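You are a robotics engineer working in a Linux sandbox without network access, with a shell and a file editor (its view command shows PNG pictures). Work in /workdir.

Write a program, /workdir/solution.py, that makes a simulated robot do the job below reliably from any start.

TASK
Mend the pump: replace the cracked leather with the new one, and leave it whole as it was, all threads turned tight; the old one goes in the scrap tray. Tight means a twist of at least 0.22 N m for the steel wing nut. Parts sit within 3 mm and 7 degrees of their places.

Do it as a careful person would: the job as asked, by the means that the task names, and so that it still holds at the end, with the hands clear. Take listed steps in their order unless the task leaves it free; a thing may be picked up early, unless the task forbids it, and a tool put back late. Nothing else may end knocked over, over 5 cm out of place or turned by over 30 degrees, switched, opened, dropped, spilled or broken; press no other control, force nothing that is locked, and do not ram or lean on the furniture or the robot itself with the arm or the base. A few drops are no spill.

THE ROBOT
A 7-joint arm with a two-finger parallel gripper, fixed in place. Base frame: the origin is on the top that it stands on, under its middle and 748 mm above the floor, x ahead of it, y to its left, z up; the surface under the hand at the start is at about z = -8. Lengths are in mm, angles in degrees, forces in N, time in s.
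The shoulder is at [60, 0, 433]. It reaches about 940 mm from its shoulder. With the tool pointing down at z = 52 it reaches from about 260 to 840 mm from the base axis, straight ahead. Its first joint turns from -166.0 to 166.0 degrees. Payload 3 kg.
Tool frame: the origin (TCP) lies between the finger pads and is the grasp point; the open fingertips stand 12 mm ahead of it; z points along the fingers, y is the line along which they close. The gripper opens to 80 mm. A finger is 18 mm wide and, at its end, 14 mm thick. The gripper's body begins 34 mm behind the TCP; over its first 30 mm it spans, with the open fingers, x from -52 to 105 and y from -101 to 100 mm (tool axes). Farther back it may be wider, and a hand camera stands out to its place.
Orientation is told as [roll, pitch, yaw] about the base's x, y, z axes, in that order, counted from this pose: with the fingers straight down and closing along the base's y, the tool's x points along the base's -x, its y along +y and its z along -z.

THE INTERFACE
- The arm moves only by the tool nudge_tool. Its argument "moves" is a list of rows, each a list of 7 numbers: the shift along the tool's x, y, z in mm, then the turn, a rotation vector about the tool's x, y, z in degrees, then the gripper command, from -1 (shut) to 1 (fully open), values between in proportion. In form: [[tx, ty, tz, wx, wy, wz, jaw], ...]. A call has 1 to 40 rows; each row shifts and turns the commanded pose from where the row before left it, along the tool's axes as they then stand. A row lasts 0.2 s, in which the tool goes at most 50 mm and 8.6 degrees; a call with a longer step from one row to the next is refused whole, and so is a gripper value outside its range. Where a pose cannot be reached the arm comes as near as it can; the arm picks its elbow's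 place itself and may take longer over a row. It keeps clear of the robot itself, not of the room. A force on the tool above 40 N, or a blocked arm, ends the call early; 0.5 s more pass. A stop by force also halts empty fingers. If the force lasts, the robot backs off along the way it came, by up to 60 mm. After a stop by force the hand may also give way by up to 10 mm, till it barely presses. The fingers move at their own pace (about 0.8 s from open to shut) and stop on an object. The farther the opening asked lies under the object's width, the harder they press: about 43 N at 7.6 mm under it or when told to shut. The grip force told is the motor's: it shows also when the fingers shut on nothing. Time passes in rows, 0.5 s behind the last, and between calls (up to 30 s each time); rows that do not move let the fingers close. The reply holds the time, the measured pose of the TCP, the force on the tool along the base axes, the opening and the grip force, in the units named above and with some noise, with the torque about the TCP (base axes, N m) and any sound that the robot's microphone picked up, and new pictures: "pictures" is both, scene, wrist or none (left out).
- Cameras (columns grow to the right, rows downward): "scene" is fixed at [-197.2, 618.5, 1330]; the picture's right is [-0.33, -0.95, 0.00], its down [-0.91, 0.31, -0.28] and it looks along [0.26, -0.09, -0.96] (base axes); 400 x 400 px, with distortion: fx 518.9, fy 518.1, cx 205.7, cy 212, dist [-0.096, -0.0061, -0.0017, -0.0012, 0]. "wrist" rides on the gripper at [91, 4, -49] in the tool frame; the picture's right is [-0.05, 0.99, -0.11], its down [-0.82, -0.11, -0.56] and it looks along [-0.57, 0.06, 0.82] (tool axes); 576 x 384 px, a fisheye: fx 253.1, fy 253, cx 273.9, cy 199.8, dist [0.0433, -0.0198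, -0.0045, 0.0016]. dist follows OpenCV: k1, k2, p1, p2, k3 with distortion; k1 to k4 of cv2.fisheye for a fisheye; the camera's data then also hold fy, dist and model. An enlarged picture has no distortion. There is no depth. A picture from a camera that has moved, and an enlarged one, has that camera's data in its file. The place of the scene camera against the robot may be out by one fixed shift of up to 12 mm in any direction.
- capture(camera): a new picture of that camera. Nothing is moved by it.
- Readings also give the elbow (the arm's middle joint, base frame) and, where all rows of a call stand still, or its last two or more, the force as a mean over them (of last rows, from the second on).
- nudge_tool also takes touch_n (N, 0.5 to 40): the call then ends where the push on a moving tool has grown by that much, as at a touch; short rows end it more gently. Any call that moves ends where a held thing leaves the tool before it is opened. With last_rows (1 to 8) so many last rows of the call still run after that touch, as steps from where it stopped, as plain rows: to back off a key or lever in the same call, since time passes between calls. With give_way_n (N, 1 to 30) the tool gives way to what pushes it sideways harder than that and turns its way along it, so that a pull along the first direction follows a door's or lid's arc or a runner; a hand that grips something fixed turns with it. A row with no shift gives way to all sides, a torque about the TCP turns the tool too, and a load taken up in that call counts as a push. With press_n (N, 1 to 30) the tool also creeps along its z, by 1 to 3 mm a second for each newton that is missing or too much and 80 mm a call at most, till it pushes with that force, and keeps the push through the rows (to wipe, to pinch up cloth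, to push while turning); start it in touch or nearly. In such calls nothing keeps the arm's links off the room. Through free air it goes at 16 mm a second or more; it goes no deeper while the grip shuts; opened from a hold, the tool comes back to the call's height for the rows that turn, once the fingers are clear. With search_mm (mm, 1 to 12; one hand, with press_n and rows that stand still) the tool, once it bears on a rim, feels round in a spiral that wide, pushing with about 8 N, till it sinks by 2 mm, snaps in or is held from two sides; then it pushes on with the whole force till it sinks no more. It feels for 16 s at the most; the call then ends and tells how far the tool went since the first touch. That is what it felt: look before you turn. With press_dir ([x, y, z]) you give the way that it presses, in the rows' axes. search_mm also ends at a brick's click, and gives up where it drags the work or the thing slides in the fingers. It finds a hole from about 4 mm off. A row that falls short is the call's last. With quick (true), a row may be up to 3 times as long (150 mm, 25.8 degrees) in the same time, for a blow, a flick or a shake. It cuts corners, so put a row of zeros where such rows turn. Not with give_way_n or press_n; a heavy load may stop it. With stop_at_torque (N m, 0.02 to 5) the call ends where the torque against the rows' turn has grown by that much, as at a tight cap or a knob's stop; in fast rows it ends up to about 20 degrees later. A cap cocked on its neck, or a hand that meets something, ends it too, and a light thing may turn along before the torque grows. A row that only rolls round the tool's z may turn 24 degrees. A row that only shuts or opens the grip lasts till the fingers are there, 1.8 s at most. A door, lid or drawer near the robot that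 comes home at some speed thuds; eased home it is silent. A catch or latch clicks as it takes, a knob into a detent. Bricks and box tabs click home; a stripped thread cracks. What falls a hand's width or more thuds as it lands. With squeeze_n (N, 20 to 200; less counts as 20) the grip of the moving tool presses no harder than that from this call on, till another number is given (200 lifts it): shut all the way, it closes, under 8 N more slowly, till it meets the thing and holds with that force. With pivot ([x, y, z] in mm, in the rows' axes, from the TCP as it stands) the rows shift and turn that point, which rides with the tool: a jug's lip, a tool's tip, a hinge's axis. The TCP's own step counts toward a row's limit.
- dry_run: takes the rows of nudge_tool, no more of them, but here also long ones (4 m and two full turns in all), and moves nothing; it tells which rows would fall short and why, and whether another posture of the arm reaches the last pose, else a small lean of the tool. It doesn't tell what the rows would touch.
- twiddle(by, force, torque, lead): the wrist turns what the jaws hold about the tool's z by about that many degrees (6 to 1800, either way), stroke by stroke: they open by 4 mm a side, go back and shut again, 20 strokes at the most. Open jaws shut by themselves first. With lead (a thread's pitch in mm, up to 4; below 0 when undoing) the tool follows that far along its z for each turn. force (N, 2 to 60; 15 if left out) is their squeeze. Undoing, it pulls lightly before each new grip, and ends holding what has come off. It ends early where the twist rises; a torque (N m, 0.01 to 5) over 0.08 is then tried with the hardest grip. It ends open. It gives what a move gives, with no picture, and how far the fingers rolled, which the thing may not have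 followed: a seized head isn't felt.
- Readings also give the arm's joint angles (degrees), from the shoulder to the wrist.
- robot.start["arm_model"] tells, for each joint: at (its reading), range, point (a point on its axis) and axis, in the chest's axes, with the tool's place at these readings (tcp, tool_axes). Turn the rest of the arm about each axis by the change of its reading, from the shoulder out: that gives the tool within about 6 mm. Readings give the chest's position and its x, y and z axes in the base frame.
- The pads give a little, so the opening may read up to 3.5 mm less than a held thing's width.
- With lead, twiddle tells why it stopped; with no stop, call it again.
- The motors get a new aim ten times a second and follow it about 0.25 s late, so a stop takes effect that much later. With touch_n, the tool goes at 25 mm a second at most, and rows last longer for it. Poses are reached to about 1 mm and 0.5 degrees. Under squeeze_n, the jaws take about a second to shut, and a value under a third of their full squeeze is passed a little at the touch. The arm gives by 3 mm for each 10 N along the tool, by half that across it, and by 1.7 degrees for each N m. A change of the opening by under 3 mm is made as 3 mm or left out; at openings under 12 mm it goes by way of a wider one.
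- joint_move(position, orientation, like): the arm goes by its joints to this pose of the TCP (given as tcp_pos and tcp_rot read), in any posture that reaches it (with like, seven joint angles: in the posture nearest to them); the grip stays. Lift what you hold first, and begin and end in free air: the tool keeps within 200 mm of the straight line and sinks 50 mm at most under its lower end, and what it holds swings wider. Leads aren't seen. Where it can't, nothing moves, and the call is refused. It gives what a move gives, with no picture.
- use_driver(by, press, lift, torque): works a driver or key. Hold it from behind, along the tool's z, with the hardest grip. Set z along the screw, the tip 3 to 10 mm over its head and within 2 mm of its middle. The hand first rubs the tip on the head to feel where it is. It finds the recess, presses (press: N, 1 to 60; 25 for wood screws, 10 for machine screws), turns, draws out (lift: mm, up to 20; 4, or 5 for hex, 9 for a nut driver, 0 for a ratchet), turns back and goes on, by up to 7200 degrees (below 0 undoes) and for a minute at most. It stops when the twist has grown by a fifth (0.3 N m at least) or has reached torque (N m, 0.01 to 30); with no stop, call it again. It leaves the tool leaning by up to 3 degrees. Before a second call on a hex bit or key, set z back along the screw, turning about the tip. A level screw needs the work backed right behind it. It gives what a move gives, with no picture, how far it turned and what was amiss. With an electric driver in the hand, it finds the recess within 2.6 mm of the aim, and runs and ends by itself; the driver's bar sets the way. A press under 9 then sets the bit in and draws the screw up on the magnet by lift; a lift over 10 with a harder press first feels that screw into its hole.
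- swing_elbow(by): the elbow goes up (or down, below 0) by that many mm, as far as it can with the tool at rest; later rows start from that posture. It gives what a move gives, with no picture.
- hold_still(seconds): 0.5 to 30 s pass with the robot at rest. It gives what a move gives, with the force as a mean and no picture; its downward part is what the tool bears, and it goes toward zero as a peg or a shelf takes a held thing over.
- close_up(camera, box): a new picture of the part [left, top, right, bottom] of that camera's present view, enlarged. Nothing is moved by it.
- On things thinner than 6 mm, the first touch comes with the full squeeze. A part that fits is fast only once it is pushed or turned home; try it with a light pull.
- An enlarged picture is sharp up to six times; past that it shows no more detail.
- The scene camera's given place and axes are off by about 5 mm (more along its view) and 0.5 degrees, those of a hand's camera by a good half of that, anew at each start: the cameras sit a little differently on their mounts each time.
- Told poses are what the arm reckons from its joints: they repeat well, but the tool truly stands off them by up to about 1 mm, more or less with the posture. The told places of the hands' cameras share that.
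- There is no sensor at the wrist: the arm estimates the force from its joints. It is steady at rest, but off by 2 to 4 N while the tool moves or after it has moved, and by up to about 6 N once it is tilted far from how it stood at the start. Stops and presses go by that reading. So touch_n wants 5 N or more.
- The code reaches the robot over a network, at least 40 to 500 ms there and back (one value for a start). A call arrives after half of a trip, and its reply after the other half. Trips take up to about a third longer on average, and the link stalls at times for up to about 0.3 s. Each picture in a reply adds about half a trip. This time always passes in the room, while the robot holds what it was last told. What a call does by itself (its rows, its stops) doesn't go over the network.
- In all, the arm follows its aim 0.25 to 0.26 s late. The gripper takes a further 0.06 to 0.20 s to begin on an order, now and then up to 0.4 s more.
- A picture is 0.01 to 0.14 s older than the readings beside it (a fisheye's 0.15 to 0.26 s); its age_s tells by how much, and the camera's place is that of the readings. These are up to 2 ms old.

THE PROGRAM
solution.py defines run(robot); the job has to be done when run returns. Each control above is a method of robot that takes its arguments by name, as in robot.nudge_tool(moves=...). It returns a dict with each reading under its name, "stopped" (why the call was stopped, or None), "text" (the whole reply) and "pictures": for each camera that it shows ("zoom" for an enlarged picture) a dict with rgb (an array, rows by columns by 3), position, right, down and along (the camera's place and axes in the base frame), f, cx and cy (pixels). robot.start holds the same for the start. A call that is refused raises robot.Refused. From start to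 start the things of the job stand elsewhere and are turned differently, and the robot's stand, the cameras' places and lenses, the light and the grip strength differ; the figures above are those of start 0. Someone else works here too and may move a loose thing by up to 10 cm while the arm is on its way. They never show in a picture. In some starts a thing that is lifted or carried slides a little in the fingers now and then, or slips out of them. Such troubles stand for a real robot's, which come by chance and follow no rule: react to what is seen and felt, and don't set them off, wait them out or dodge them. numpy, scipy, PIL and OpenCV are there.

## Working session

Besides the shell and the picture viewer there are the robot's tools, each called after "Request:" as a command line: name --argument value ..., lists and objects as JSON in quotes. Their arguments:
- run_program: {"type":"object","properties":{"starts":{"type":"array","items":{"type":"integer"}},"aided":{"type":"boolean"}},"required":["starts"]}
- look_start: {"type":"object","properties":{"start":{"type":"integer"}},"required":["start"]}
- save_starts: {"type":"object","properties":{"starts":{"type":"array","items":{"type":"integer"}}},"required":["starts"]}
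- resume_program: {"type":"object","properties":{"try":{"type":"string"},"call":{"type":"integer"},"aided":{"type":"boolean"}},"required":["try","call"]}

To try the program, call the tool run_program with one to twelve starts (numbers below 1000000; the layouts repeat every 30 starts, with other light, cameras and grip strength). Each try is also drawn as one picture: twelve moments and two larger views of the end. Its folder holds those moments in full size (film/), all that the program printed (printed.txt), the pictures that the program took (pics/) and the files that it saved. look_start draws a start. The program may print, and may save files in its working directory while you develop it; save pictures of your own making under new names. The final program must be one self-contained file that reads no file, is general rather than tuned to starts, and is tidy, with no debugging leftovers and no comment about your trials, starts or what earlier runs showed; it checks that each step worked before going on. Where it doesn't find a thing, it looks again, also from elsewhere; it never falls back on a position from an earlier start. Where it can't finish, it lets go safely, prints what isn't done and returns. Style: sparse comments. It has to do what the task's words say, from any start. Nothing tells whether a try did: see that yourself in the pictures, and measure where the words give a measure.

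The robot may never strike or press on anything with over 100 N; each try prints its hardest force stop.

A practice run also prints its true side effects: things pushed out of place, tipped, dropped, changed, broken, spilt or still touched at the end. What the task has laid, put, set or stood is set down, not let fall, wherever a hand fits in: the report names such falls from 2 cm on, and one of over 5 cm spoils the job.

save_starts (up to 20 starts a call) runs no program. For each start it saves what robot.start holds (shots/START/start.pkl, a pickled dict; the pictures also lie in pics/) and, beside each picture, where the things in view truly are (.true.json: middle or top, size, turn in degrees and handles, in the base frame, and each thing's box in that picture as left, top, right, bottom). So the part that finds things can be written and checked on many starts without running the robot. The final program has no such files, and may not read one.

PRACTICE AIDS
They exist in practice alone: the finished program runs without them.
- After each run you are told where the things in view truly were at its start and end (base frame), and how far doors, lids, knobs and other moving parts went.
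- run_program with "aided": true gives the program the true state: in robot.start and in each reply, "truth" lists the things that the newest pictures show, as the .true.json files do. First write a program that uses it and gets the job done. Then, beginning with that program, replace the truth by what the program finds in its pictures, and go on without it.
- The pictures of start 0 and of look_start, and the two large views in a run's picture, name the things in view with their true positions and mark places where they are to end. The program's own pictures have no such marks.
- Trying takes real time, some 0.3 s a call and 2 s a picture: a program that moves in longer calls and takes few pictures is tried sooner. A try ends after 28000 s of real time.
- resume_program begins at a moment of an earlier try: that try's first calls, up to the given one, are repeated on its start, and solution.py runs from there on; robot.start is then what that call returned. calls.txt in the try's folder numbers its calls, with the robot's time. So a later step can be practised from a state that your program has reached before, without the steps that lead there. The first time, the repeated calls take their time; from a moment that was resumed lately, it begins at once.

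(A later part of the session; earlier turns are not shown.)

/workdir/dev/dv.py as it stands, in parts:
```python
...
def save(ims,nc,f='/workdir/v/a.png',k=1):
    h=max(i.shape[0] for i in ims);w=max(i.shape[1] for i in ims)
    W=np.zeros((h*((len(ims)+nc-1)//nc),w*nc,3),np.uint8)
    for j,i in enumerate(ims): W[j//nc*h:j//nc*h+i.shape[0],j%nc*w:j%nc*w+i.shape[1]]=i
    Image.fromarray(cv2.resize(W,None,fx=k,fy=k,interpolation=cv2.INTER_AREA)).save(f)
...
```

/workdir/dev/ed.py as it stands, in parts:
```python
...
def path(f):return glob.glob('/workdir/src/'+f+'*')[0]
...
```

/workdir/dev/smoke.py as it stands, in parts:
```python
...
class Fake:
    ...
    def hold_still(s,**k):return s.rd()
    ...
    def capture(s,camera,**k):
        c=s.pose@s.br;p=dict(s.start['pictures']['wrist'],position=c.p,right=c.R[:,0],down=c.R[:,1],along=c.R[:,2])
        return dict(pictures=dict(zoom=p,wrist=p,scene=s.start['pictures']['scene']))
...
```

```bash
cd /workdir && cat > /tmp/around.py <<'EOF'
import sys, glob, os, json
from PIL import Image, ImageDraw
run, which, before, after, out = sys.argv[1], int(sys.argv[2]), int(sys.argv[3]), int(sys.argv[4]), sys.argv[5]
pics = sorted(glob.glob(f"runs/{run}/pics/*.png"), key=lambda p: int(os.path.basename(p).split('_')[0]))
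calls = [l.split() for l in open(f"runs/{run}/calls.txt")]
shots = [c for c in calls if c[3] in ("capture", "close_up")]
pics = [p for p in pics if not os.path.basename(p).startswith("000_")]
print(len(pics), len(shots))
k = next(i for i, c in enumerate(shots) if int(c[0]) == which)
sel = list(range(max(0, k - before), min(len(pics), k + after + 1)))
W, H, n = 400, 300, 4
sheet = Image.new("RGB", (W * n, H * ((len(sel) + n - 1) // n)))
for j, i in enumerate(sel):
    im = Image.open(pics[i]).convert("RGB"); im.thumbnail((W, H))
    ImageDraw.Draw(im).text((4, 4), f"call {shots[i][0]} {shots[i][1]}s {os.path.basename(pics[i])}", fill=(255, 255, 0))
    sheet.paste(im, (W * (j % n), H * (j // n)))
sheet.save(out)
EOF
python3 /tmp/around.py 040_start2231 571 6 5 /tmp/a1.png; python3 /tmp/around.py 040_start2231 640 7 4 /tmp/a2.png; python3 /tmp/around.py 040_start2369 470 6 5 /tmp/a3.png; python3 /tmp/around.py 040_start2104 681 5 6 /tmp/a4.png
```

```text
201 201
201 201
186 186
184 184
```

View /tmp/a1.png

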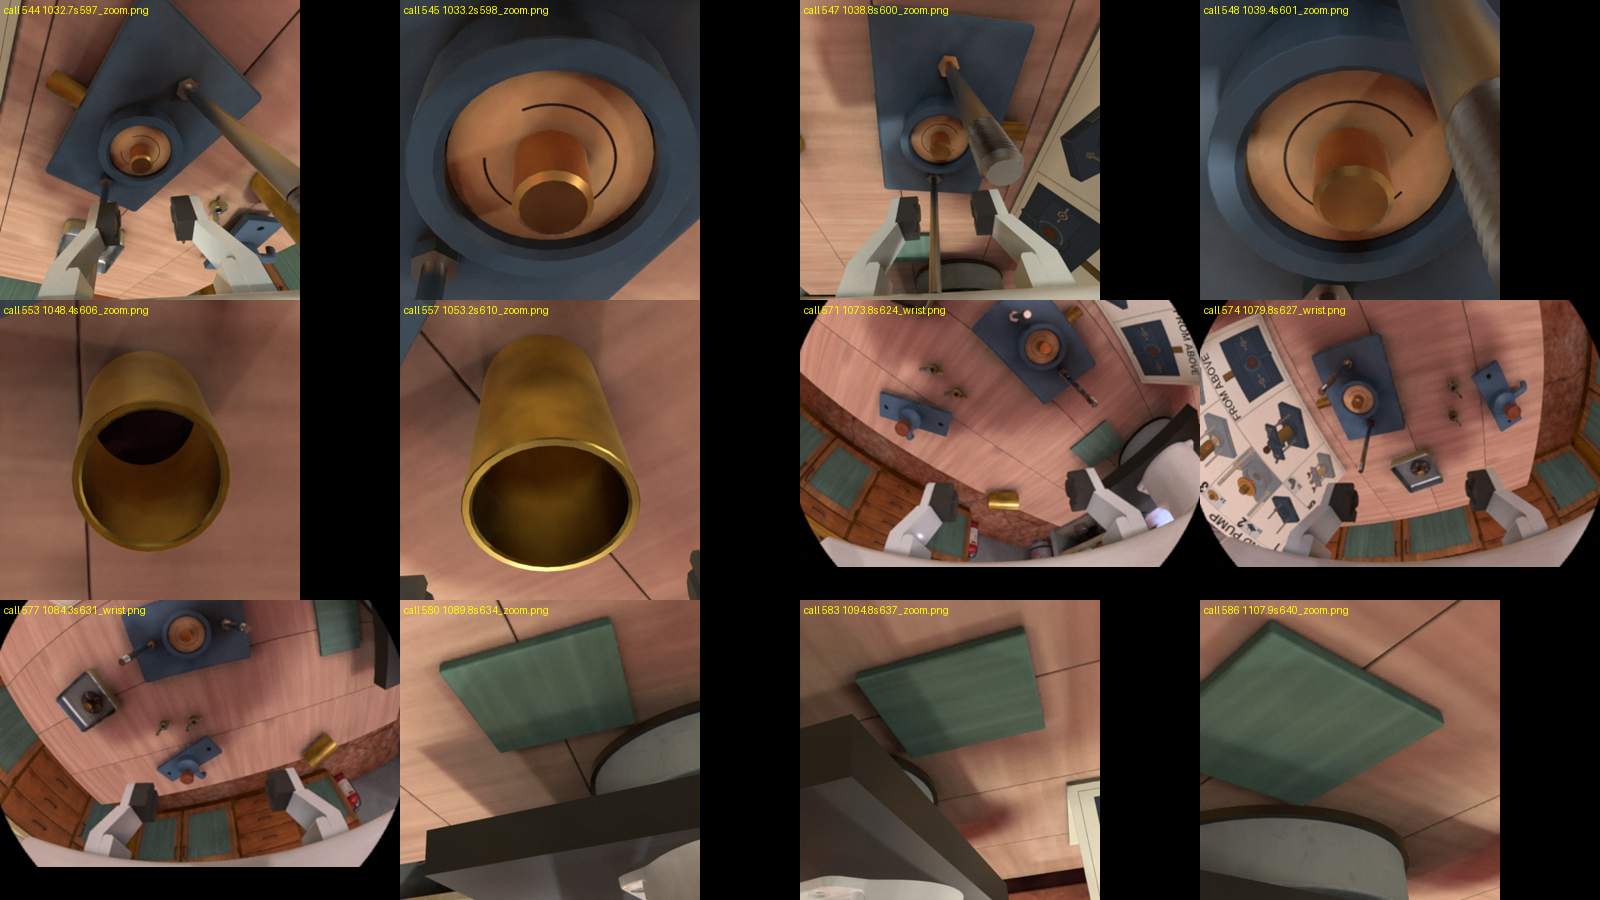

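View /tmp/a2.png

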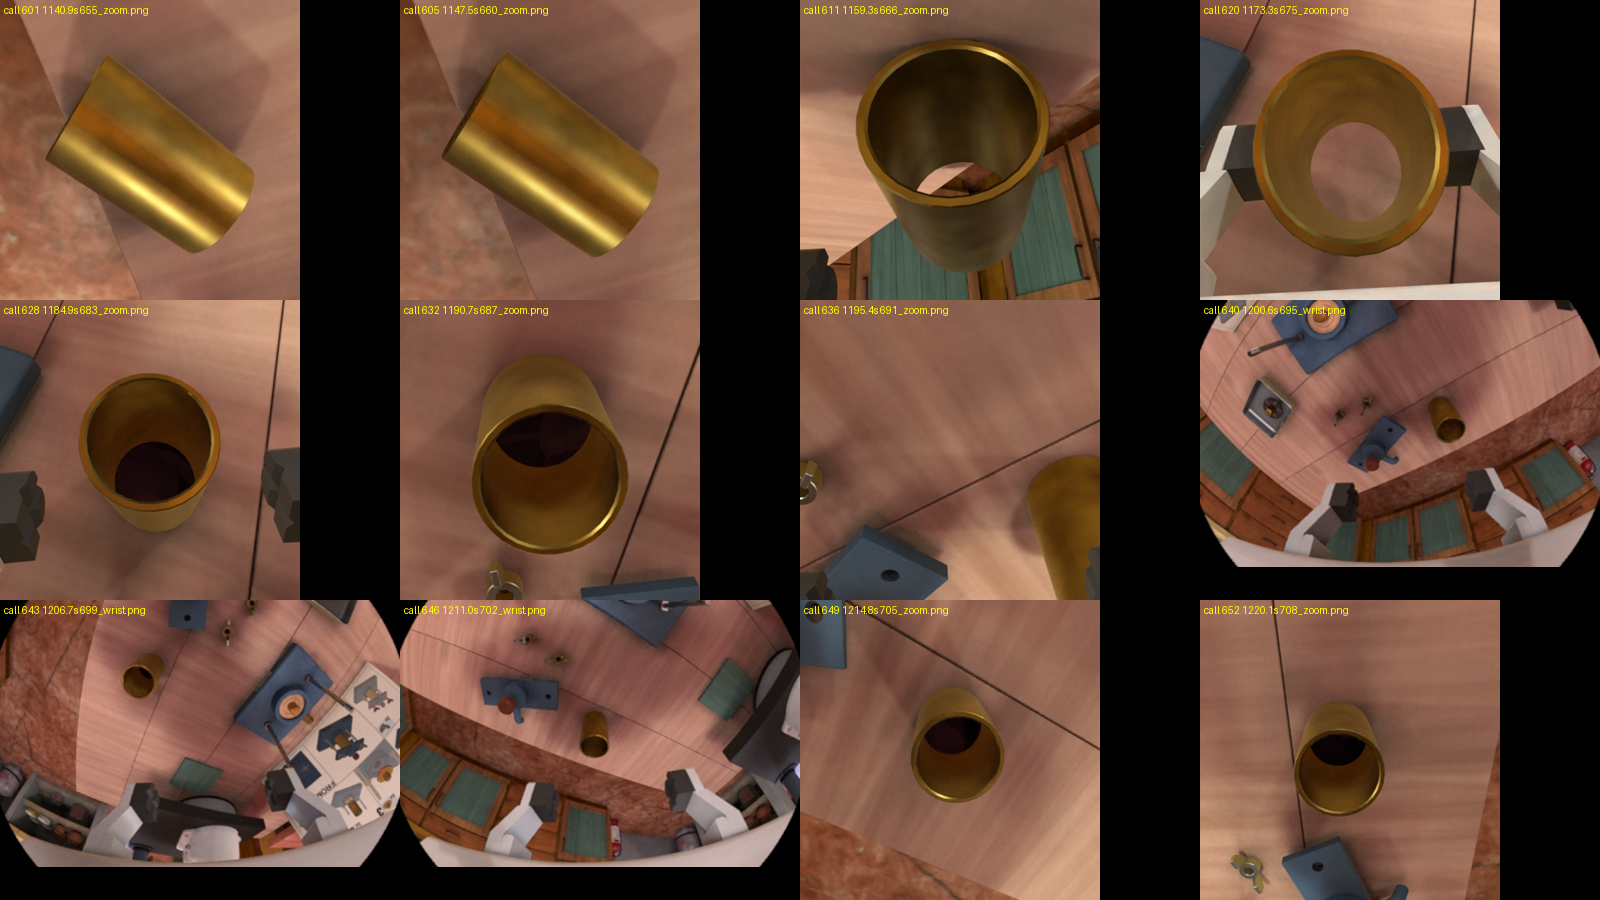

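View /tmp/a3.png

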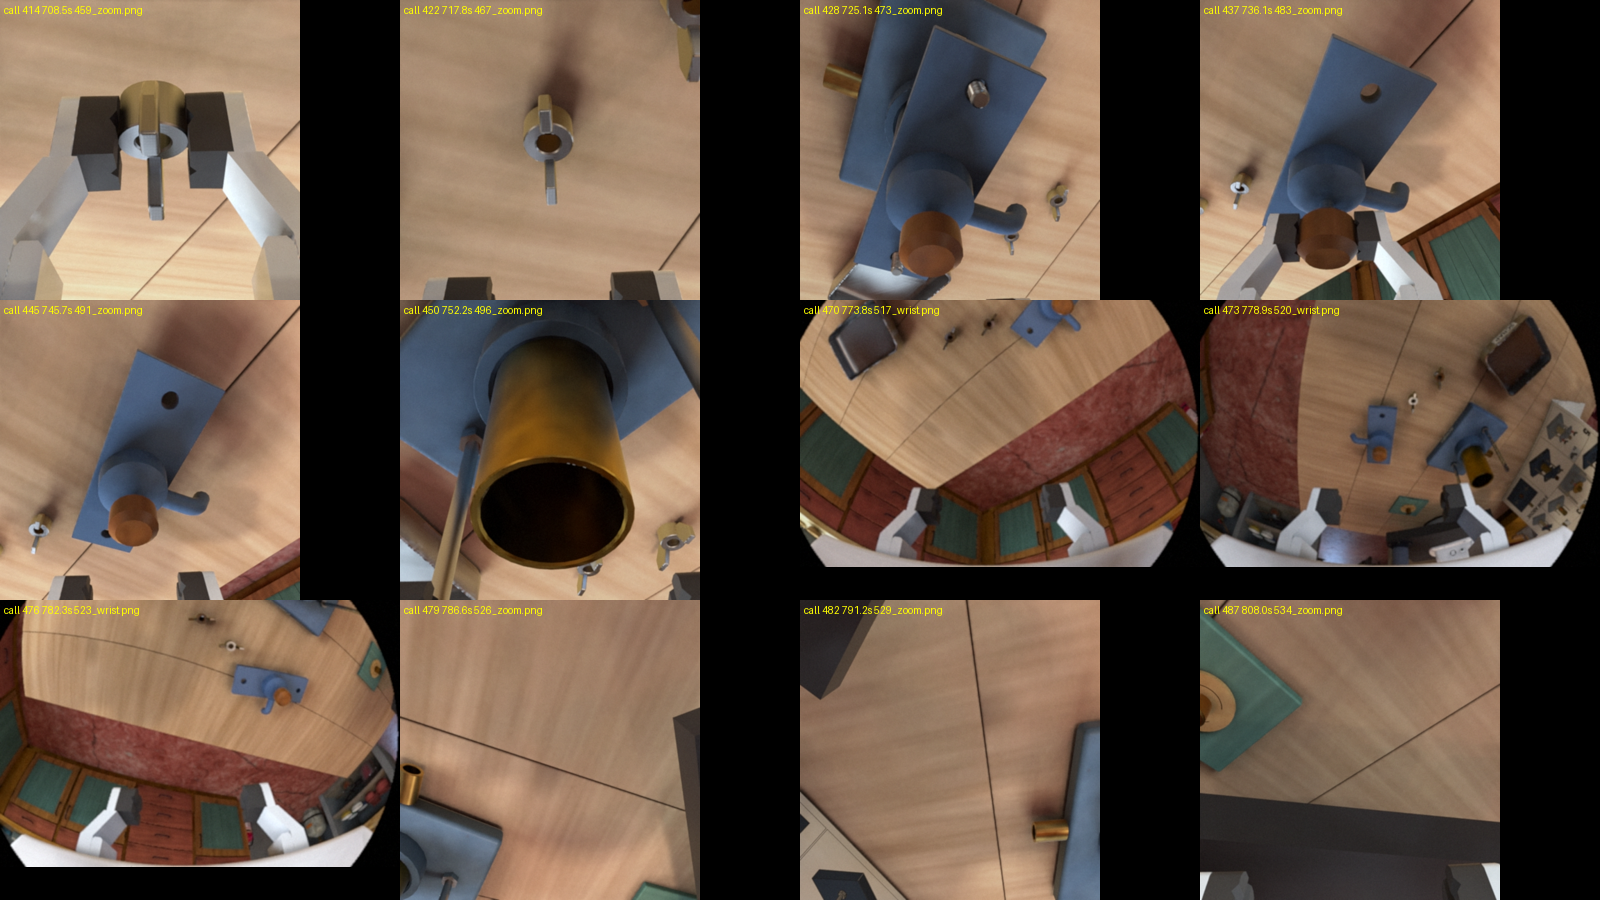

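View /tmp/a4.png

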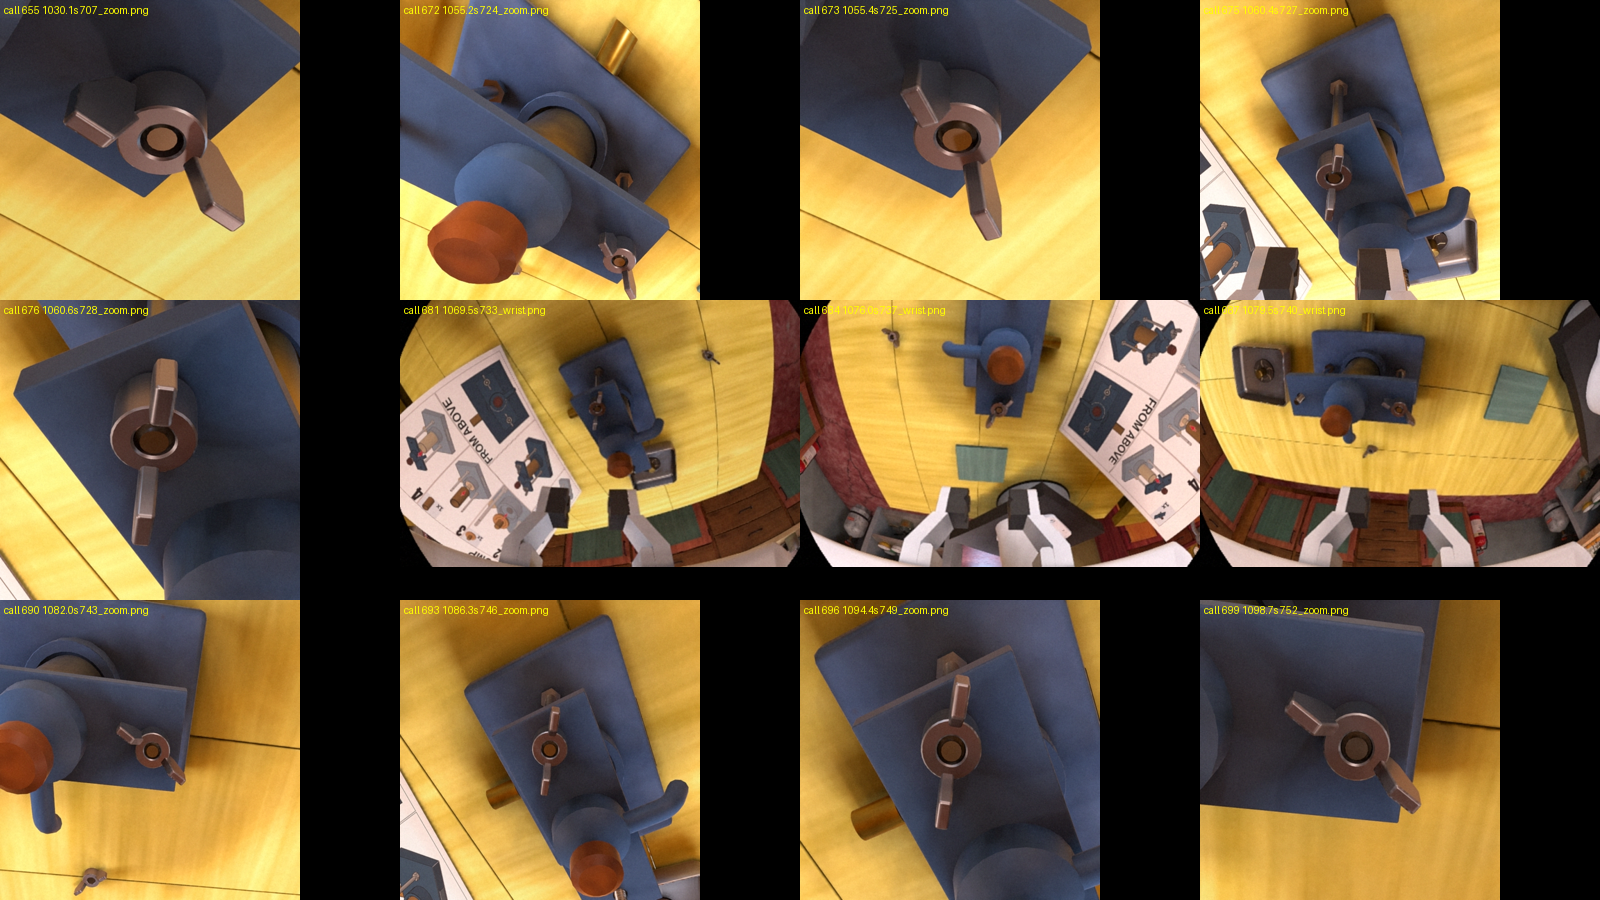

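```bash
cd /workdir && python3 /tmp/around.py 040_start2369 492 0 11 /tmp/a5.png; sed -n 1124,1362p solution.py
```

```text
186 186
# ---------------------------------------------------------------- taking and putting

# tool: the tool's pose against the thing; plain: held where it is meant to be, so that it can be stood up and fitted.
Grip = collections.namedtuple("Grip", "tool width plain")


class Handler(Looker):
    PLAY = 11.0
    # How far the hand leans and how it is shifted, from the plainest hold to the one for the tightest corner.
    HOLDS = [(0, (0, 0, 0)), (0, (0, 0, 2.5)), (0, (0, 0, 5)), (12, (0, 0, -0.5)), (22, (0, 0, -1)),
             (30, (0, 0, -1.5)), (31, (-3, 0, -2)), (33, (-5, 0, -2))]

    def __init__(self, robot):
        super().__init__(robot)
        self.grip = None
        self.missed = []

    def room_for_hand(self, thing, pose, width, tools):
        """How roomy these poses are for the hand, opened for the thing at that pose; 0 if it doesn't fit."""
        if any(abs(self.arm.wrist_twist(tool)) > 155 or self.arm.radius(tool(WRIST)) < 243 for tool in tools):
            return 0
        others = self.bench.around(thing) + [(thing.shape, pose)] * (pose.tilt > FALLEN)
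        fingers = finger_shape(round(width + self.PLAY))
        body = [self.bench.clearance(self.wrist, tool, others, 25) for tool in tools]
        tips = min(self.bench.clearance(fingers, tool, others, 8) for tool in tools)
        return min(*body, 14) + sum(body) / 20 + tips if min(body) > 2 and tips > 0.5 else 0

    def grips(self, thing, pose, target, lean=0, shift=(0, 0, 0)):
        """Grips that take the thing at that pose and leave room to put it at the target, the roomiest first."""
        rated, yaws = [], pose.yaw + np.arange(0, 360, 180 if thing.shape is NUT else 6)
        tipped, (pinch, width) = pose.R @ upright(pose.R).T, thing.handle(pose)
        if pose.tilt > FALLEN:
            yaws, tipped = [heading(pose.R[:, 2]) + 180 * (lean > 0)], np.eye(3)
        for yaw in yaws:
            R = tipped @ hand_axes(yaw, lean)
            tool = Pose(pinch + tipped @ rz(yaw) @ shift - 6 * R[:, 2], R)
            ends = [tool, target @ pose.inverse() @ tool] if target else [tool]
            room = self.room_for_hand(thing, pose, width, ends)
            stand = STAND.distance(ORIGIN, tool(self.wrist.probes), 30)
            if room and stand > -6:
                twist = max(abs(self.arm.wrist_twist(end)) for end in ends)
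                change = abs(self.arm.wrist_twist(tool) - self.arm.wrist_twist(self.arm.aim))
                rated.append((room + stand / 2 - (twist + change) / 150, tool))
        return [Grip(pose.inverse() @ tool, width, True) for _, tool in sorted(rated, key=lambda pair: -pair[0])]

    def plain_grips(self, thing, pose, target=None):
        """The hand may lean if the thing is only to be moved aside; for a fallen one it leans so as to stand it up."""
        holds = self.HOLDS[:1] if target else self.HOLDS
        if pose.tilt > FALLEN:
            tip = pose.tilt - (90 if 90 in thing.lies and pose.tilt > 105 else thing.rights / 2)
            leans = sorted((-48, -40, -26, -14, -1, 1, 14, 26), key=lambda lean: abs(max(3 * lean, -1.3 * lean) - tip))
            holds = [(lean, (0, 0, up)) for lean in leans for up in range(7) if not target]
        for lean, shift in holds:
            yield from self.grips(thing, pose, target, lean, shift)[:4]

    def odd_grips(self, thing):
        """Grips that pinch a thing anywhere, only to get it out of a corner; the surest first."""
        pose, rated = thing.pose, []
        points = pose(thing.shape.points)
        for lean, yaw, nip, back in itertools.product((0, -20, 20, -40), range(0, 360, 10), NIPS[thing.shape], (3, 7)):
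            tool = Pose(pose(nip), hand_axes(yaw, lean)) @ Pose([0, 0, -back])
            held = tool.inverse()(points)
            held = held[(abs(held[:, 0]) < 9) & (held[:, 2] < 10)]
            left, right = (held[abs(held[:, 1] - y) < 0.7].mean(0) for y in (held[:, 1].min(), held[:, 1].max()))
            width, skew = np.ptp(held[:, 1]), norm(unit(right - left)[::2])
            if 7 < width < 68 and skew < 0.5 and max(abs(left[2]), abs(right[2])) < 8:
                grip = Grip(pose.inverse() @ tool @ Pose((left + right) * [0, 0.5, 0]), width, False)
                off_middle = 4 * (abs(left[0]) + abs(right[0])) + 3 * back + norm(nip - thing.shape.middle)
                rated.append((80 * skew + abs(lean) + off_middle, grip))
        for _, grip in sorted(rated, key=lambda pair: pair[0]):
            if self.room_for_hand(thing, pose, grip.width, [pose @ grip.tool]):
                yield grip

    def way_is_free(self, thing, pose, grip):
        over, behind, _ = self.approach(pose @ grip.tool)
        return self.room_for_hand(thing, pose, grip.width, [between(behind, over, i / 7) for i in range(8)])

    def first_in_reach(self, thing, grips):
        """The first grip that the arm can get to and that has not failed twice; the hand is left turned for it."""
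        arm = self.arm
        for grip in grips:
            tool = thing.pose @ grip.tool
            misses = sum(norm(tool.p - other.p) < 5 and norm(tool.R - other.R) < 0.25 for other in self.missed)
            if misses < 2 and self.way_is_free(thing, thing.pose, grip):
                if abs(arm.wrist_twist(tool) - arm.wrist_twist(arm.aim)) > 45 or not arm.is_straight:
                    self.rise(tool)
                if self.can_go(*self.approach(tool)):
                    return grip
        return None

    def any_grip(self, thing):
        return self.first_in_reach(thing, itertools.chain(self.plain_grips(thing, thing.pose),
                                                          itertools.islice(self.odd_grips(thing), 40)))

    def take(self, thing, grip):
        if not grip:
            self.missed.clear()
            raise Trouble(f"the hand cannot get at the {thing.name}")
        self.missed.append(thing.pose @ grip.tool)
        arm, self.grip = self.arm, grip
        arm.set_jaws(grip.width + self.PLAY)
        self.go(self.approach(thing.pose @ grip.tool)[0])
        self.confirm(thing)
        over, behind, tool = self.approach(thing.pose @ grip.tool)
        arm.move(over)
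        if not (arm.ease_to(behind) and arm.ease_to(tool)):
            arm.move(Pose(at_height(arm.aim.p, over.p[2]), over.R))
            raise Trouble(f"the hand does not get down to the {thing.name}")
        arm.set_jaws(0, squeeze_n=60)
        if not (grip.width - 6 if grip.plain else 2) < arm.opening < grip.width + 4:
            self.draw_back()
            raise Trouble(f"the fingers miss the {thing.name}")
        self.missed.clear()
        self.load = thing
        thing.set(thing.pose, arm)

    def draw_back(self):
        """Opens just enough to get out of a socket, then wide."""
        self.arm.set_jaws(self.arm.opening + 4)
        self.arm.move(self.arm.aim @ Pose([0, 0, -4]))
        self.arm.set_jaws(self.grip.width + self.PLAY)
        self.arm.move(*self.approach(self.arm.aim)[1::-1], step=15)

    def let_go(self, height, carrier=None):
        """Opens and draws back; the load is taken to come to rest at that height."""
        thing, self.load = self.load, None
        thing.set(thing.settled(thing.pose, height), carrier)
        self.draw_back()

    def feel_load(self):
        thing = self.load
        if thing and self.arm.opening < 2:
            self.ghosts.append((thing.shape, thing.pose))
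            self.let_go(self.bench.level)
            raise Lost(thing)

    def see_load(self):
        """Measures how the load sits in the fingers: straight in the pads' grooves, unless it shows otherwise."""
        self.feel_load()
        thing = self.load
        view = self.eyes.wrist(thing.pose(thing.shape.probes), 20)
        shape = PINCHED_LEATHER if thing.shape is LEATHER else thing.shape
        facing = Pose([0, 0, 0], rz(0 if thing.period else heading(thing.offset.R[1]) - 90))
        held, spin = thing.offset @ facing, 5 if thing.period else 0

        def best(offsets, sideways, spread):
            shifts = np.array(list(itertools.product(sideways, (0,), range(-3, 10)))) @ view.tool.R.T
            return locate([view], shape, [view.tool @ offset for offset in offsets], shifts, 0.9, spread,
                          self.bench.around(thing), view.tool)

        guess = best([Pose([0, 0, 0], turn([0, tip, 0])) @ held for tip in range(-18, 19, 6)], range(-6, 7),
                     [1.5, 0.5, 1.5, 0.5, 4, spin, 0])
        if held.tilt > 170 and self.grip.plain:
            straight = best([Pose(held.p * UP, rz(held.yaw + angle) @ turn([180, 0, 0]), held.s)
                             for angle in range(-5 * spin, 5 * spin + 1, 5)], (0,), [0.02, 0.1, 2, 0, 0, spin, 0])
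            guess = guess if guess.support > straight.support + 0.1 else straight
        if guess.support > self.KNOWN * thing.sharp:
            thing.offset = view.tool.inverse() @ guess.pose @ facing.inverse()
        return guess.support > self.KNOWN * thing.sharp

    def tool_for(self, target):
        return target @ self.load.offset.inverse()

    def lower(self, target, slow=8.0):
        """Lowers the load until it bears; gives how far over the target that is."""
        tool = self.tool_for(target)
        if self.arm.aim.p[2] < tool.p[2] + slow + 2 or self.arm.move(tool.moved(slow * UP), touch_n=8):
            self.arm.move(tool.moved(-6 * UP), step=1.2, touch_n=6)
        self.feel_load()
        return self.arm.pose.p[2] - tool.p[2]

    def lift(self, height, pull):
        """False if something holds the load against two such pulls."""
        goal = self.arm.aim.moved(height * UP)
        for force in (pull, pull + 1):
            free = self.arm.move(goal, step=pull / 6, touch_n=force)
            self.feel_load()
            if free:
                return True
        return False

    def set_down(self, target):
        thing = self.load
        self.go(self.tool_for(target).moved(30 * UP))
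        self.see_load()
        target = thing.resting(at_height(target(thing.shape.middle), target(thing.shape.corners)[:, 2].min()),
                               target.R if self.arm.aim.tilt > 170 and self.grip.plain else thing.pose.R)
        self.arm.move(self.tool_for(target).moved(20 * UP))
        self.lower(target)
        self.let_go(target(thing.shape.corners)[:, 2].min())
        self.confirm(thing, [self.look(thing, 30)], reach=8 + min(target.tilt, 12), turns=range(-84, 91, 7))

    def park(self, *shunned):
        """Stands the load where it can be fetched from; as upright as a leaning hand gets it clear of the table."""
        thing, bench = self.load, self.bench
        others = [(STAND, ORIGIN), *bench.around(thing)]
        across, level = unit(thing.offset.R[1] * [1, 1, 0]), upright(thing.pose.R)
        tips = [turn(way * tip * across) for tip in (*range(0, thing.rights + 1, 3), *thing.lies) for way in (1, -1)]
        tips = (tip for tip in tips if self.tool_for(thing.resting(0 * UP, tip))(self.wrist.probes)[:, 2].min() > 5)
        tip = next(tips, np.eye(3)) if self.grip.plain else level.T @ thing.pose.R
        for change, spot in itertools.product((0, 60, -60, 120, -120, 180), bench.free_spots(thing, shunned)[:400]):
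            R = rz(self.arm.bearing(spot) - self.arm.bearing(thing.pose.p) + change) @ level
            target = thing.resting(spot, R @ tip)
            tool = self.tool_for(target)
            bodies = [(WRIST_SWING, Pose(tool(WRIST))), *[(self.wrist, tool.moved(z * UP)) for z in range(4, 160, 15)]]
            if (self.arm.is_easy(tool) and all(bench.clearance(*body, others, 9) > 8 for body in bodies)
                    and self.is_handy(thing, thing.settled(target, spot[2])) and self.can_go(tool)):
                return self.set_down(target)
        raise Trouble(f"there is no room for the {thing.name}")

    def is_handy(self, thing, pose):
        """Whether the thing could be taken from that pose; the new leather so that it can be fitted."""
        target = self.bench.seat(thing) if thing is self.bench.new and pose.tilt < FALLEN else None
        for grip in self.plain_grips(thing, pose, target):
            if self.arm.is_easy(pose @ grip.tool) and self.way_is_free(thing, pose, grip):
                return self.can_go(pose @ grip.tool)
        return False

    def insert(self, rest=0.0):
        """Puts the load into the pump, where it comes to rest that high over its seat."""
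        thing, bench = self.load, self.bench
        for _ in range(3):
            self.go(self.approach(self.tool_for(bench.seat(thing)))[0])
            foot = self.measure(bench.foot, [self.look(bench.foot)], turns=(-2, 0, 2))
            if norm(foot.p - bench.foot.pose.p) > 2.5 or abs(wrap(foot.yaw - bench.foot.pose.yaw)) > 1.5:
                bench.foot.set(foot)
            if not self.see_load() or thing.offset.tilt < 173:
                raise Trouble(f"the {thing.name} has shifted in the fingers")
            home = bench.seat(thing).moved(rest * UP)
            mouth = self.tool_for(bench.seat(thing).moved((bench.depth(thing) + 5) * UP))
            self.arm.move(Pose(at_height(mouth.p, self.arm.aim.p[2]), mouth.R))
            if self.lower(home, bench.depth(thing) - rest + 4) > 1.5:
                self.arm.feel_round()
                self.feel_load()
            if -4 < thing.pose.p[2] - home.p[2] < 1.5:
                return self.let_go(home.p[2], bench.foot)
            self.arm.move(self.approach(self.arm.aim)[0], step=5, touch_n=15)
        raise Trouble(f"the {thing.name} does not go into its place")
```

View /tmp/a5.png

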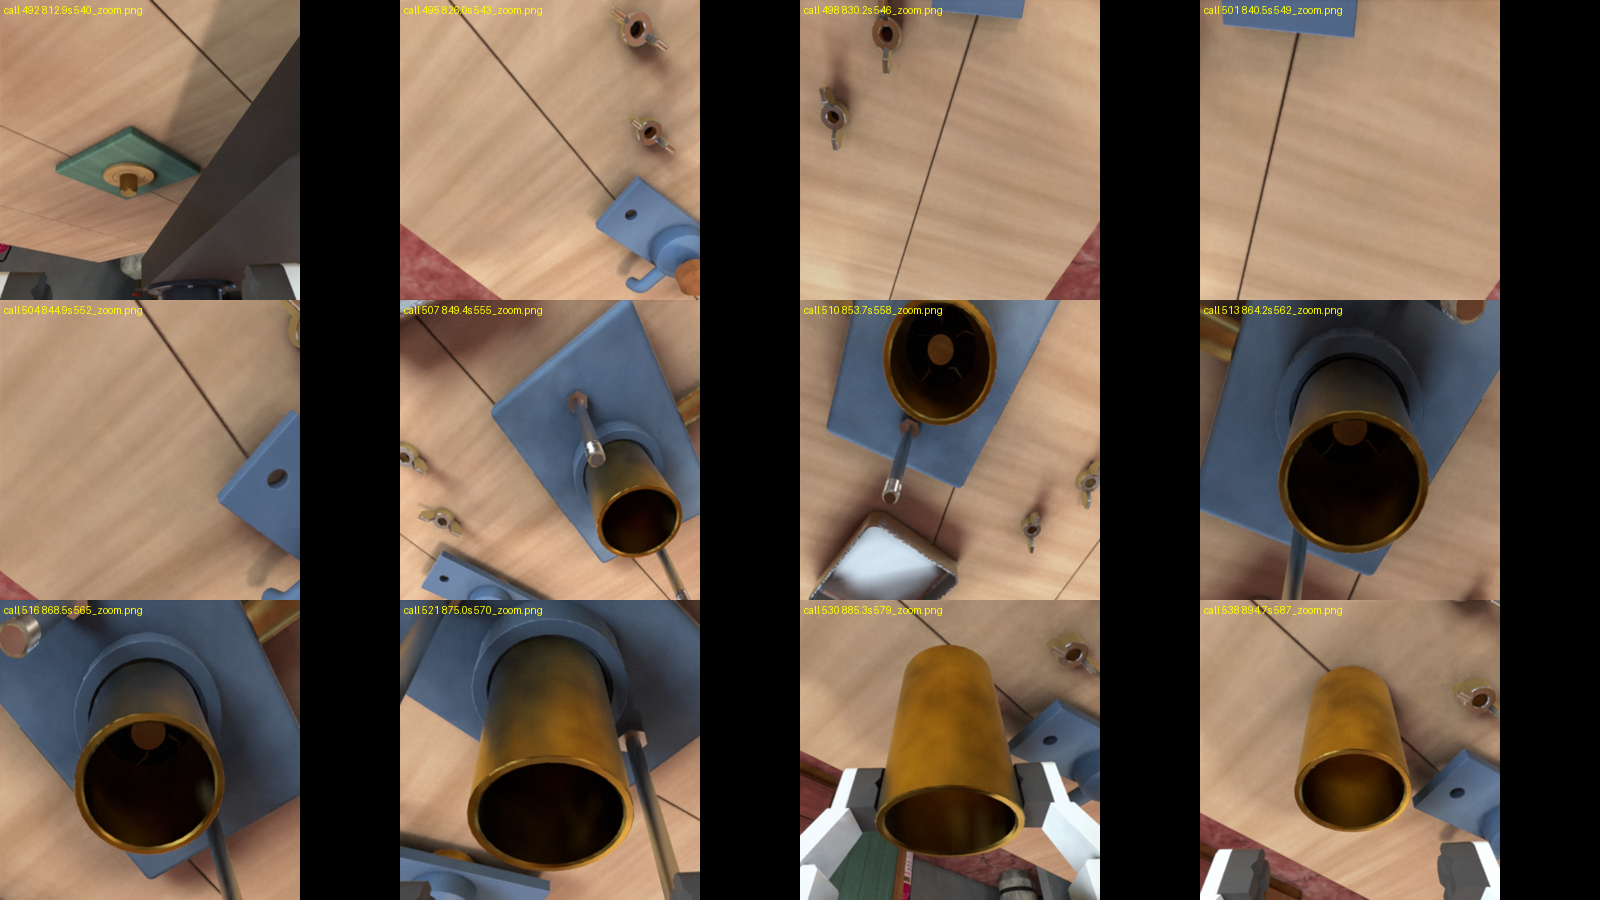

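```bash
cd /workdir && cat dev/spy.py; cat build.sh; cat ev.sh lg.sh
```

```text
import pickle,time,traceback
np.set_printoptions(precision=1,suppress=True,linewidth=200)
LOG=open('log.txt','w');REC=[];DEPTH=[0];LIMIT=[2600]
def L(*a): print(' '*DEPTH[0]+' '.join(str(x) for x in a),file=LOG);LOG.flush()
class Spy:
    def __init__(s,r): s.r=r;s.start=r.start;s.Refused=r.Refused;s.n=0;s.truth=r.start.get('truth') or [];s.t0=time.time();s.clock=0
    def __getattr__(s,name):
        f=getattr(s.r,name)
        def call(**k):
            s.n+=1
            if s.clock>LIMIT[0]:raise SystemError('dev time limit')
            try:r=f(**k)
            except s.Refused as e: L('#',s.n,name,'REFUSED',str(e)[:200]);raise
            for p in (r.get('pictures') or {}).values():p['n']=s.n;s.truth=r.get('truth') or []
            if 'tcp_pos' in r:
                s.clock=r['clock']
                ex=['touch' if "row's line" in l else l[:220] for l in r['text'].split('\n') if not l.startswith(('clock','tcp_','force:','wrist_torque','opening','grip_force','joint angles','elbow','chest','joints allow','stops so far','mean force'))]
                L('#',s.n,name[:5],len(k.get('moves',[])),{a:b for a,b in k.items() if a not in('moves','position','orientation','like')} or '','t',r['clock'],r['tcp_pos'],r['tcp_rot'],'F',r['force'],'Tz',r['wrist_torque'][2],'o',r['opening'],'g',r['grip_force'],*ex,'j%d,%d,%d'%tuple(r['joint angles'][i] for i in(2,4,5)))
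            elif name=='dry_run' and 'short' in r['text']:L('#',s.n,'dry',r['text'][:150].replace('\n',' '))
            return r
        return call
NAMES={id(FOOT):'hand pump foot',id(PUMP):'hand pump foot',id(BARREL):'brass pump barrel',id(HEAD):'blue pump head',id(NUT):'steel wing nut',id(LEATHER):'leather',id(PINCHED_LEATHER):'leather',id(TRAY):'scrap',id(LEAFLET):'leaflet'}
SH={id(v):k for k,v in list(globals().items()) if isinstance(v,Shape)}
def err(shape,pose):
    m=pose((FOOT if shape is PUMP else shape).middle)
    c=[t for t in SPY.truth if NAMES.get(id(shape),'scrap') in t['name']]
    if not c:return 'at %s yaw %.0f'%(m,pose.yaw)
    t=min(c,key=lambda t:norm(m-t.get('centre',t.get('top'))))
    return 'err %s yaw %.1f tilt %.1f/%s'%(m-t.get('centre',t.get('top')),wrap(pose.yaw-t['yaw'],180 if shape in(NUT,TRAY) else 360),pose.tilt,t.get('tilt'))
P3=lambda p:p and (p.p,p.R,p.s)
_locate=locate
def locate(views,shape,poses,shifts,slack,spread,others=(),frame=None,**k):
    t=time.process_time();g=_locate(views,shape,poses,shifts,slack,spread,others,frame,**k)
    L('LOC',len(REC),SH.get(id(shape),'TRAY'),'held %s'%frame.inverse()(g.pose.p) if frame else 'moved %s'%(g.pose.p-poses[0].p),[v.data.get('n') for v in views],'sup %.2f'%g.support,err(shape,g.pose),'cpu %.1f'%(time.process_time()-t))
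    REC.append(dict(views=[({a:b for a,b in v.data.items() if a!='rgb'},P3(v.camera),P3(v.tool)) for v in views],o=JOB.arm.opening,blockers=[[(SH.get(id(s),'TRAY'),P3(p)) for s,p in v.blockers[2:]] for v in views],shape=SH.get(id(shape),'TRAY'),poses=[P3(p) for p in poses],shifts=shifts.astype(np.float32),slack=slack,spread=spread,others=[(SH.get(id(s),'TRAY'),P3(p)) for s,p in others],frame=P3(frame),pose=P3(g.pose),support=g.support,truth=SPY.truth))
    return g
def traced(cls,name):
    f=cls.__dict__[name]
    def g(self,*a,**k):
        L('>',name,*[x.name if isinstance(x,Thing) else round(x,1) for x in a if isinstance(x,(Thing,int,float))]);DEPTH[0]+=1
        try:
            r=f(self,*a,**k)
            if isinstance(r,Grip):L('=','plain' if r.plain else 'ODD',round(r.width),r.tool.p)
            elif isinstance(r,(bool,float,tuple,np.bool_)) and not(name=='visit' and r):L('=',r)
            return r
        except Exception as e:
            if not hasattr(e,'told'):
                e.told=1;L('!!',type(e).__name__,e)
                if not isinstance(e,Trouble):L(traceback.format_exc())
            raise
        finally:DEPTH[0]-=1
    setattr(cls,name,g)
for c in(Looker,Handler,Repair):
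    for n,f in list(c.__dict__.items()):
        if type(f).__name__=='function' and n not in('__init__','lifted_clear','picture','measure','look_twice','look_round','steps','attempt','draw_back','see_in_pump','route','can_go','go','look','approach','room_for_hand','likely_places','tool_for','feel_load','grips','plain_grips','odd_grips','is_handy','way_is_free','first_in_reach','spot','confirm'):traced(c,n)
_init=Looker.__init__
def init(self,robot):
    global JOB
    JOB=self;_init(self,robot)
Looker.__init__=init
_run=run
def run(robot):
    global SPY
    SPY=Spy(robot)
    try:_run(SPY)
    except Exception as e:
        L(traceback.format_exc());print(type(e).__name__,*[getattr(x,'name',x) for x in e.args])
    L('END real %.0f cpu %.0f clock %.0f calls %d'%(time.time()-SPY.t0,time.process_time(),SPY.clock,SPY.n))
    pickle.dump(REC,open('rec.pkl','wb'))
#!/bin/bash
cd /workdir; cat src/*.py "$@" > /tmp/sol.py && python3 -m py_compile /tmp/sol.py && cp /tmp/sol.py solution.py && (cd /tmp && python3 -c "import sol" ) && wc solution.py
#!/bin/bash
# ev.sh RUN : compact events per start
for d in /workdir/runs/$1_start*; do echo -n "$(basename $d | sed 's/.*start//'): "; grep -nE '!!|force on|> make_room|out of reach|REFUSED|left the tool|blocked' $d/log.txt | grep -vE 'o (1[0-9]|2[0-9])\.[0-9] g [0-9.]+ stopped in row [0-9]: the held' | sed -E "s/: *!! /:/; s/(first|second) wing nut/N/g; s/pump's head/H/; s/barrel/B/; s/new leather/L/; s/cracked leather/O/; s/: *#.*left the tool.*/:SLIP/; s/: *#.*force on.*/:FORCE/; s/: *#.*out of reach.*/:oor/; s/: *#.*blocked.*/:BLOCKED/; s/: *#.*REFUSED.*/:ref/; s/ row.*//; s/Lost the (.*) is not.*/lost\1/; s/Trouble the hand cannot get at the /noget/; s/SystemError.*/T/; s/DROP /D/; s/Trouble the //; s/: *> make_room.*/:room/; s/KINDS.*//"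 | awk -F: '{k=$NF; if(k!="" && k!=p && !(k~/^lost/ && p~/^D/)) printf "%s ",$0; p=k}' | cut -c1-${2:-260} | tr -d '\n'; echo; done
#!/bin/bash
# lg.sh RUN FROM_PATTERN [N] [filter]
sed -n "/$2/,\$p" /workdir/runs/$1/log.txt | grep -E "${4:-.}" | head -${3:-60} | sed -E "s/^ +//; s/nudge //; s/, /,/g; s/'//g; s/ cpu [0-9.]+//; s/(\.[0-9]{2})[0-9]+/\1/g; s/ +/ /g; s/; the commanded pose is now the measured one//; s/the torque grew by the amount asked/TORQUE/" | cut -c1-${5:-190}
```

```bash
cd /workdir && cat > dev/probe.py <<'EOF'
def run(robot):
    keep = lambda text: " | ".join(l for l in text.split("\n") if not l.startswith(("chest", "elbow", "joint")))
    print(keep(robot.start["text"]))
    robot.capture(camera="wrist")
    robot.capture(camera="scene")
    print(keep(robot.hold_still(seconds=1)["text"]))
EOF
cp dev/probe.py solution.py; sed -n 613,785p /tmp/solution_040.py
```

```text
# ---------------------------------------------------------------- the arm

class Trouble(Exception):
    """A step did not work."""


def hand_axes(yaw, lean=0.0):
    """Fingers down, the camera looking toward yaw; a lean takes the camera's side down."""
    return rz(yaw) @ turn([0, -lean, 0]) @ np.diag([-1.0, 1.0, -1.0])


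def hand_yaw(pose):
    return heading(pose.R[:, 1]) - 90


def between(a, b, share):
    return Pose(a.p + share * (b.p - a.p), a.R @ turn(share * turn_of(a.R.T @ b.R)))


class Arm:
    def __init__(self, robot):
        self.robot = robot
        self.reading = robot.start
        self.model = {key: np.array(value, float) for key, value in robot.start["arm_model"].items()}
        self.chest = np.array(robot.start["chest position"], float)
        self.shoulder = self.chest + self.model["point"][0]
        self.mid_twist = self.model["range"][6].mean()
        self.aim = self.pose
        self.jaw = 1.0

    @property
    def pose(self):
        turned = Rotation.from_euler("xyz", self.reading["tcp_rot"], degrees=True).as_matrix()
        return Pose(self.reading["tcp_pos"], turned @ hand_axes(0))

    @property
    def opening(self):
        return self.reading["opening"]

    @property
    def torque(self):
        return self.reading["wrist_torque"][2]

    def bearing(self, point):
        return heading(point - self.shoulder)

    def radius(self, point):
        return norm((point - self.shoulder)[:2])

    def wrist_twist(self, pose):
        """How far the last joint is from the middle of its range, with the elbow up."""
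        return wrap(self.bearing(pose.p) - hand_yaw(pose) - self.mid_twist)

    def is_easy(self, pose):
        return all(340 < self.radius(p) < 690 for p in (pose.p, pose(WRIST))) and abs(self.wrist_twist(pose)) < 150

    def forward(self, angles):
        """The joints' places and the tool's pose at these angles."""
        link, joints = Pose(self.chest), []
        for point, axis, change in zip(self.model["point"], self.model["axis"], angles - self.model["at"]):
            joints.append(link(point))
            R = turn(axis * change)
            link = link @ Pose(point - R @ point, R)
        return joints, link @ Pose(self.model["tcp"], self.model["tool_axes"].T)

    def elbow_swing(self, joints):
        return (joints[3] - self.shoulder) @ unit(np.cross(UP, joints[5] - self.shoulder))

    @property
    def is_straight(self):
        angles = np.array(self.reading["joint angles"])
        return abs(self.elbow_swing(self.forward(angles)[0])) < 30 and abs(angles[4]) < 30

    def posture(self, goal):
        """The joint angles for the goal with the elbow in the arm's upright plane."""
        def misfit(angles):
            joints, tool = self.forward(angles)
            return np.r_[tool.p - goal.p, 4 * turn_of(tool.R @ goal.R.T),
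                         0.2 * self.elbow_swing(joints), 0.05 * angles[2]]

        low, high = self.model["range"].T
        guess = [self.bearing(goal.p), 10, 0, 130, 0, 40, self.wrist_twist(goal) + self.mid_twist]
        return least_squares(misfit, np.clip(guess, low + 5, high - 5), bounds=(low + 4, high - 4), max_nfev=40).x

    def straighten(self, goal):
        """With the tool in free air, goes by the joints to the goal's posture."""
        if self.is_straight and norm(self.pose.p - goal.p) < 6:
            return
        orientation = Rotation.from_matrix(goal.R @ hand_axes(0)).as_euler("xyz", degrees=True)
        with contextlib.suppress(self.robot.Refused):
            self.reading = self.robot.joint_move(position=goal.p.tolist(), orientation=orientation.tolist(),
                                                 like=self.posture(goal).tolist())
            self.aim = self.pose

    def sweep(self, goal):
        """Poses from here to the goal: round the robot's column, and turning the way that the wrist can."""
        def polar(pose):
            return np.array([self.bearing(pose.p), self.radius(pose.p), pose.p[2], self.wrist_twist(pose)])

        start, end = np.r_[polar(self.aim), 0], np.r_[polar(goal), 1]
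        stops = [start, end]
        if abs(end[0] - start[0]) > 8 or abs(end[3] - start[3]) > 25:
            stops[1:1] = [np.r_[stop[0], max(stop[1], 340), stop[2:]] for stop in stops]
        leans = [Pose(pose.p, rz(-hand_yaw(pose)) @ pose.R) for pose in (self.aim, goal)]
        tipping = norm(turn_of(leans[0].R.T @ leans[1].R))
        poses = [self.aim]
        for a, b in zip(stops, stops[1:]):
            swing, out, rise, twist, share = b - a
            length = norm([np.radians(swing) * max(a[1], b[1]), out, rise])
            count = int(np.ceil(max(length / 35, np.hypot(swing - twist, share * tipping) / 8.3)))
            for bearing, radius, z, twist, share in np.linspace(a, b, count + 1)[1:]:
                R = rz(bearing - twist - self.mid_twist) @ between(*leans, share).R
                poses.append(Pose(at_height(self.shoulder + rz(bearing) @ [radius, 0, 0], z), R))
        return poses

    def rows_through(self, poses, step, spin):
        rows, here = [], self.aim
        for goal in poses:
            start = here
            count = int(np.ceil(max(1, norm(goal.p - start.p) / step, norm(turn_of(start.R.T @ goal.R)) / spin)))
            for i in range(count):
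                there = between(start, goal, (i + 1) / count)
                row = np.r_[here.R.T @ (there.p - here.p), turn_of(here.R.T @ there.R), self.jaw]
                rows.append(row.round(5).tolist())
                here = there
        return rows

    def reaches(self, poses):
        try:
            rows = self.rows_through(poses[::-1][::1 + len(poses) // 36][::-1], 1000, 90)
            return "would fall short" not in self.robot.dry_run(moves=rows)["text"]
        except self.robot.Refused:
            return False

    def run_rows(self, rows, **options):
        """Runs rows and keeps track of the commanded pose; False if something stopped them."""
        start = self.aim
        self.reading = self.robot.nudge_tool(moves=rows, **options)
        for row in rows:
            self.aim = self.aim @ Pose(row[:3], turn(row[3:6]))
        here = self.pose
        if self.reading["stopped"] and "row's line" in self.reading["text"] and norm(self.aim.p - start.p) > 0.1:
            way = unit(self.aim.p - start.p)
            self.aim = Pose(start.p + way * ((here.p - start.p) @ way), self.aim.R)
        elif self.reading["stopped"] or "press_n" in options or "give_way_n" in options:
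            self.aim = here
        far = norm(here.p - self.aim.p) > 1.6 or norm(turn_of(here.R @ self.aim.R.T)) > 0.9
        self.aim = between(self.aim, here, 1.0 if far else 0.3)
        return not self.reading["stopped"]

    def move(self, *poses, step=45.0, spin=8.4, **options):
        rows = self.rows_through(poses, step, spin)
        return all(self.run_rows(rows[i:i + 40], **options) for i in range(0, len(rows), 40))

    def ease_to(self, *poses):
        """Moves gently; False if a touch ends that short of the last pose."""
        return self.move(*poses, touch_n=8) or norm(self.pose.p - poses[-1].p) < 2.5

    def roll(self, angle, spin=23.5, **options):
        """Turns the upright hand counter-clockwise, as seen from above."""
        count = int(abs(angle) / spin) + 1
        rows = [[0, 0, 0, 0, 0, -float(angle) / count, self.jaw]] * count
        return all(self.run_rows(rows[i:i + 40], **options) for i in range(0, count, 40))

    def feel_round(self):
        """Presses down lightly and feels in a spiral for the way in."""
        self.run_rows([[0, 0, 0, 0, 0, 0, self.jaw]] * 5, press_n=5, search_mm=3.5)

    def set_jaws(self, width, **options):
        self.jaw = float(np.clip(width / 40 - 1, -1, 1))
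        return self.run_rows([[0, 0, 0, 0, 0, 0, self.jaw]], **options)
```

Request:
resume_program --try "040_start2369" --call 458

```text
start 2369: the program ran to its end; ended at 763 s after 3 calls; force stops 0; side effects: none; picture: runs/041_start2369/film.png
truly, at the start (base frame, mm): hand pump foot middle [110.0, 454.0, 67.0], turned -136.0 degrees; new leather middle [-109.0, 241.0, 14.0], turned -130.0 degrees; brass pump barrel middle [101.0, 464.0, 77.0], turned -136.0 degrees; blue pump head middle [88.0, 477.0, 142.0], turned -136.0 degrees; steel wing nut middle [142.0, 504.0, 139.0], turned -136.0 degrees; steel wing nut middle [59.0, 424.0, 138.0], turned -136.0 degrees; scrap top [241.0, 644.0, -2.0], turned -151.0 degrees; hand pump leaflet middle [382.0, 270.0, 126.0], turned -109.0 degrees
truly, at the end (base frame, mm): hand pump foot middle [110.0, 454.0, 67.0], turned -136.0 degrees; new leather middle [-109.0, 241.0, 14.0], turned -130.0 degrees; brass pump barrel middle [101.0, 465.0, 77.0], turned -137.0 degrees; blue pump head middle [-91.0, 563.0, 33.0], turned -116.0 degrees; steel wing nut middle [74.0, 640.0, 5.0], turned -110.0 degrees; steel wing nut middle [14.0, 610.0, 5.0], turned 67.0 degrees; cracked leather middle [101.0, 464.0, 45.0], turned -136.0 degrees; scrap top [241.0, 644.0, -2.0], turned -151.0 degrees; scrap tray middle [241.0, 644.0, 9.0], turned -151.0 degrees; spares board middle [-109.0, 241.0, -2.0], turned -130.0 degrees; hand pump leaflet middle [382.0, 270.0, 126.0], turned -109.0 degrees
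clock: 760.8 | tcp_pos: [86.9, 511.0, 168.9] | tcp_rot: [0.0, 0.2, 93.8] | force: [0.0, 0.4, -0.5] | wrist_torque: [-0.06, -0.03, -0.04] | opening: 24.1 | grip_force: 0.0 | stopped in row 3: the held thing left the tool; the commanded pose is now the measured one
clock: 762.6 | tcp_pos: [86.8, 510.9, 169.1] | tcp_rot: [0.0, 0.2, 93.8] | force: [0.0, 0.3, -0.6] | mean force: [-0.02, 0.31, -0.62] | wrist_torque: [-0.06, 0.03, -0.06] | opening: 0.0 | grip_force: 26.3
```

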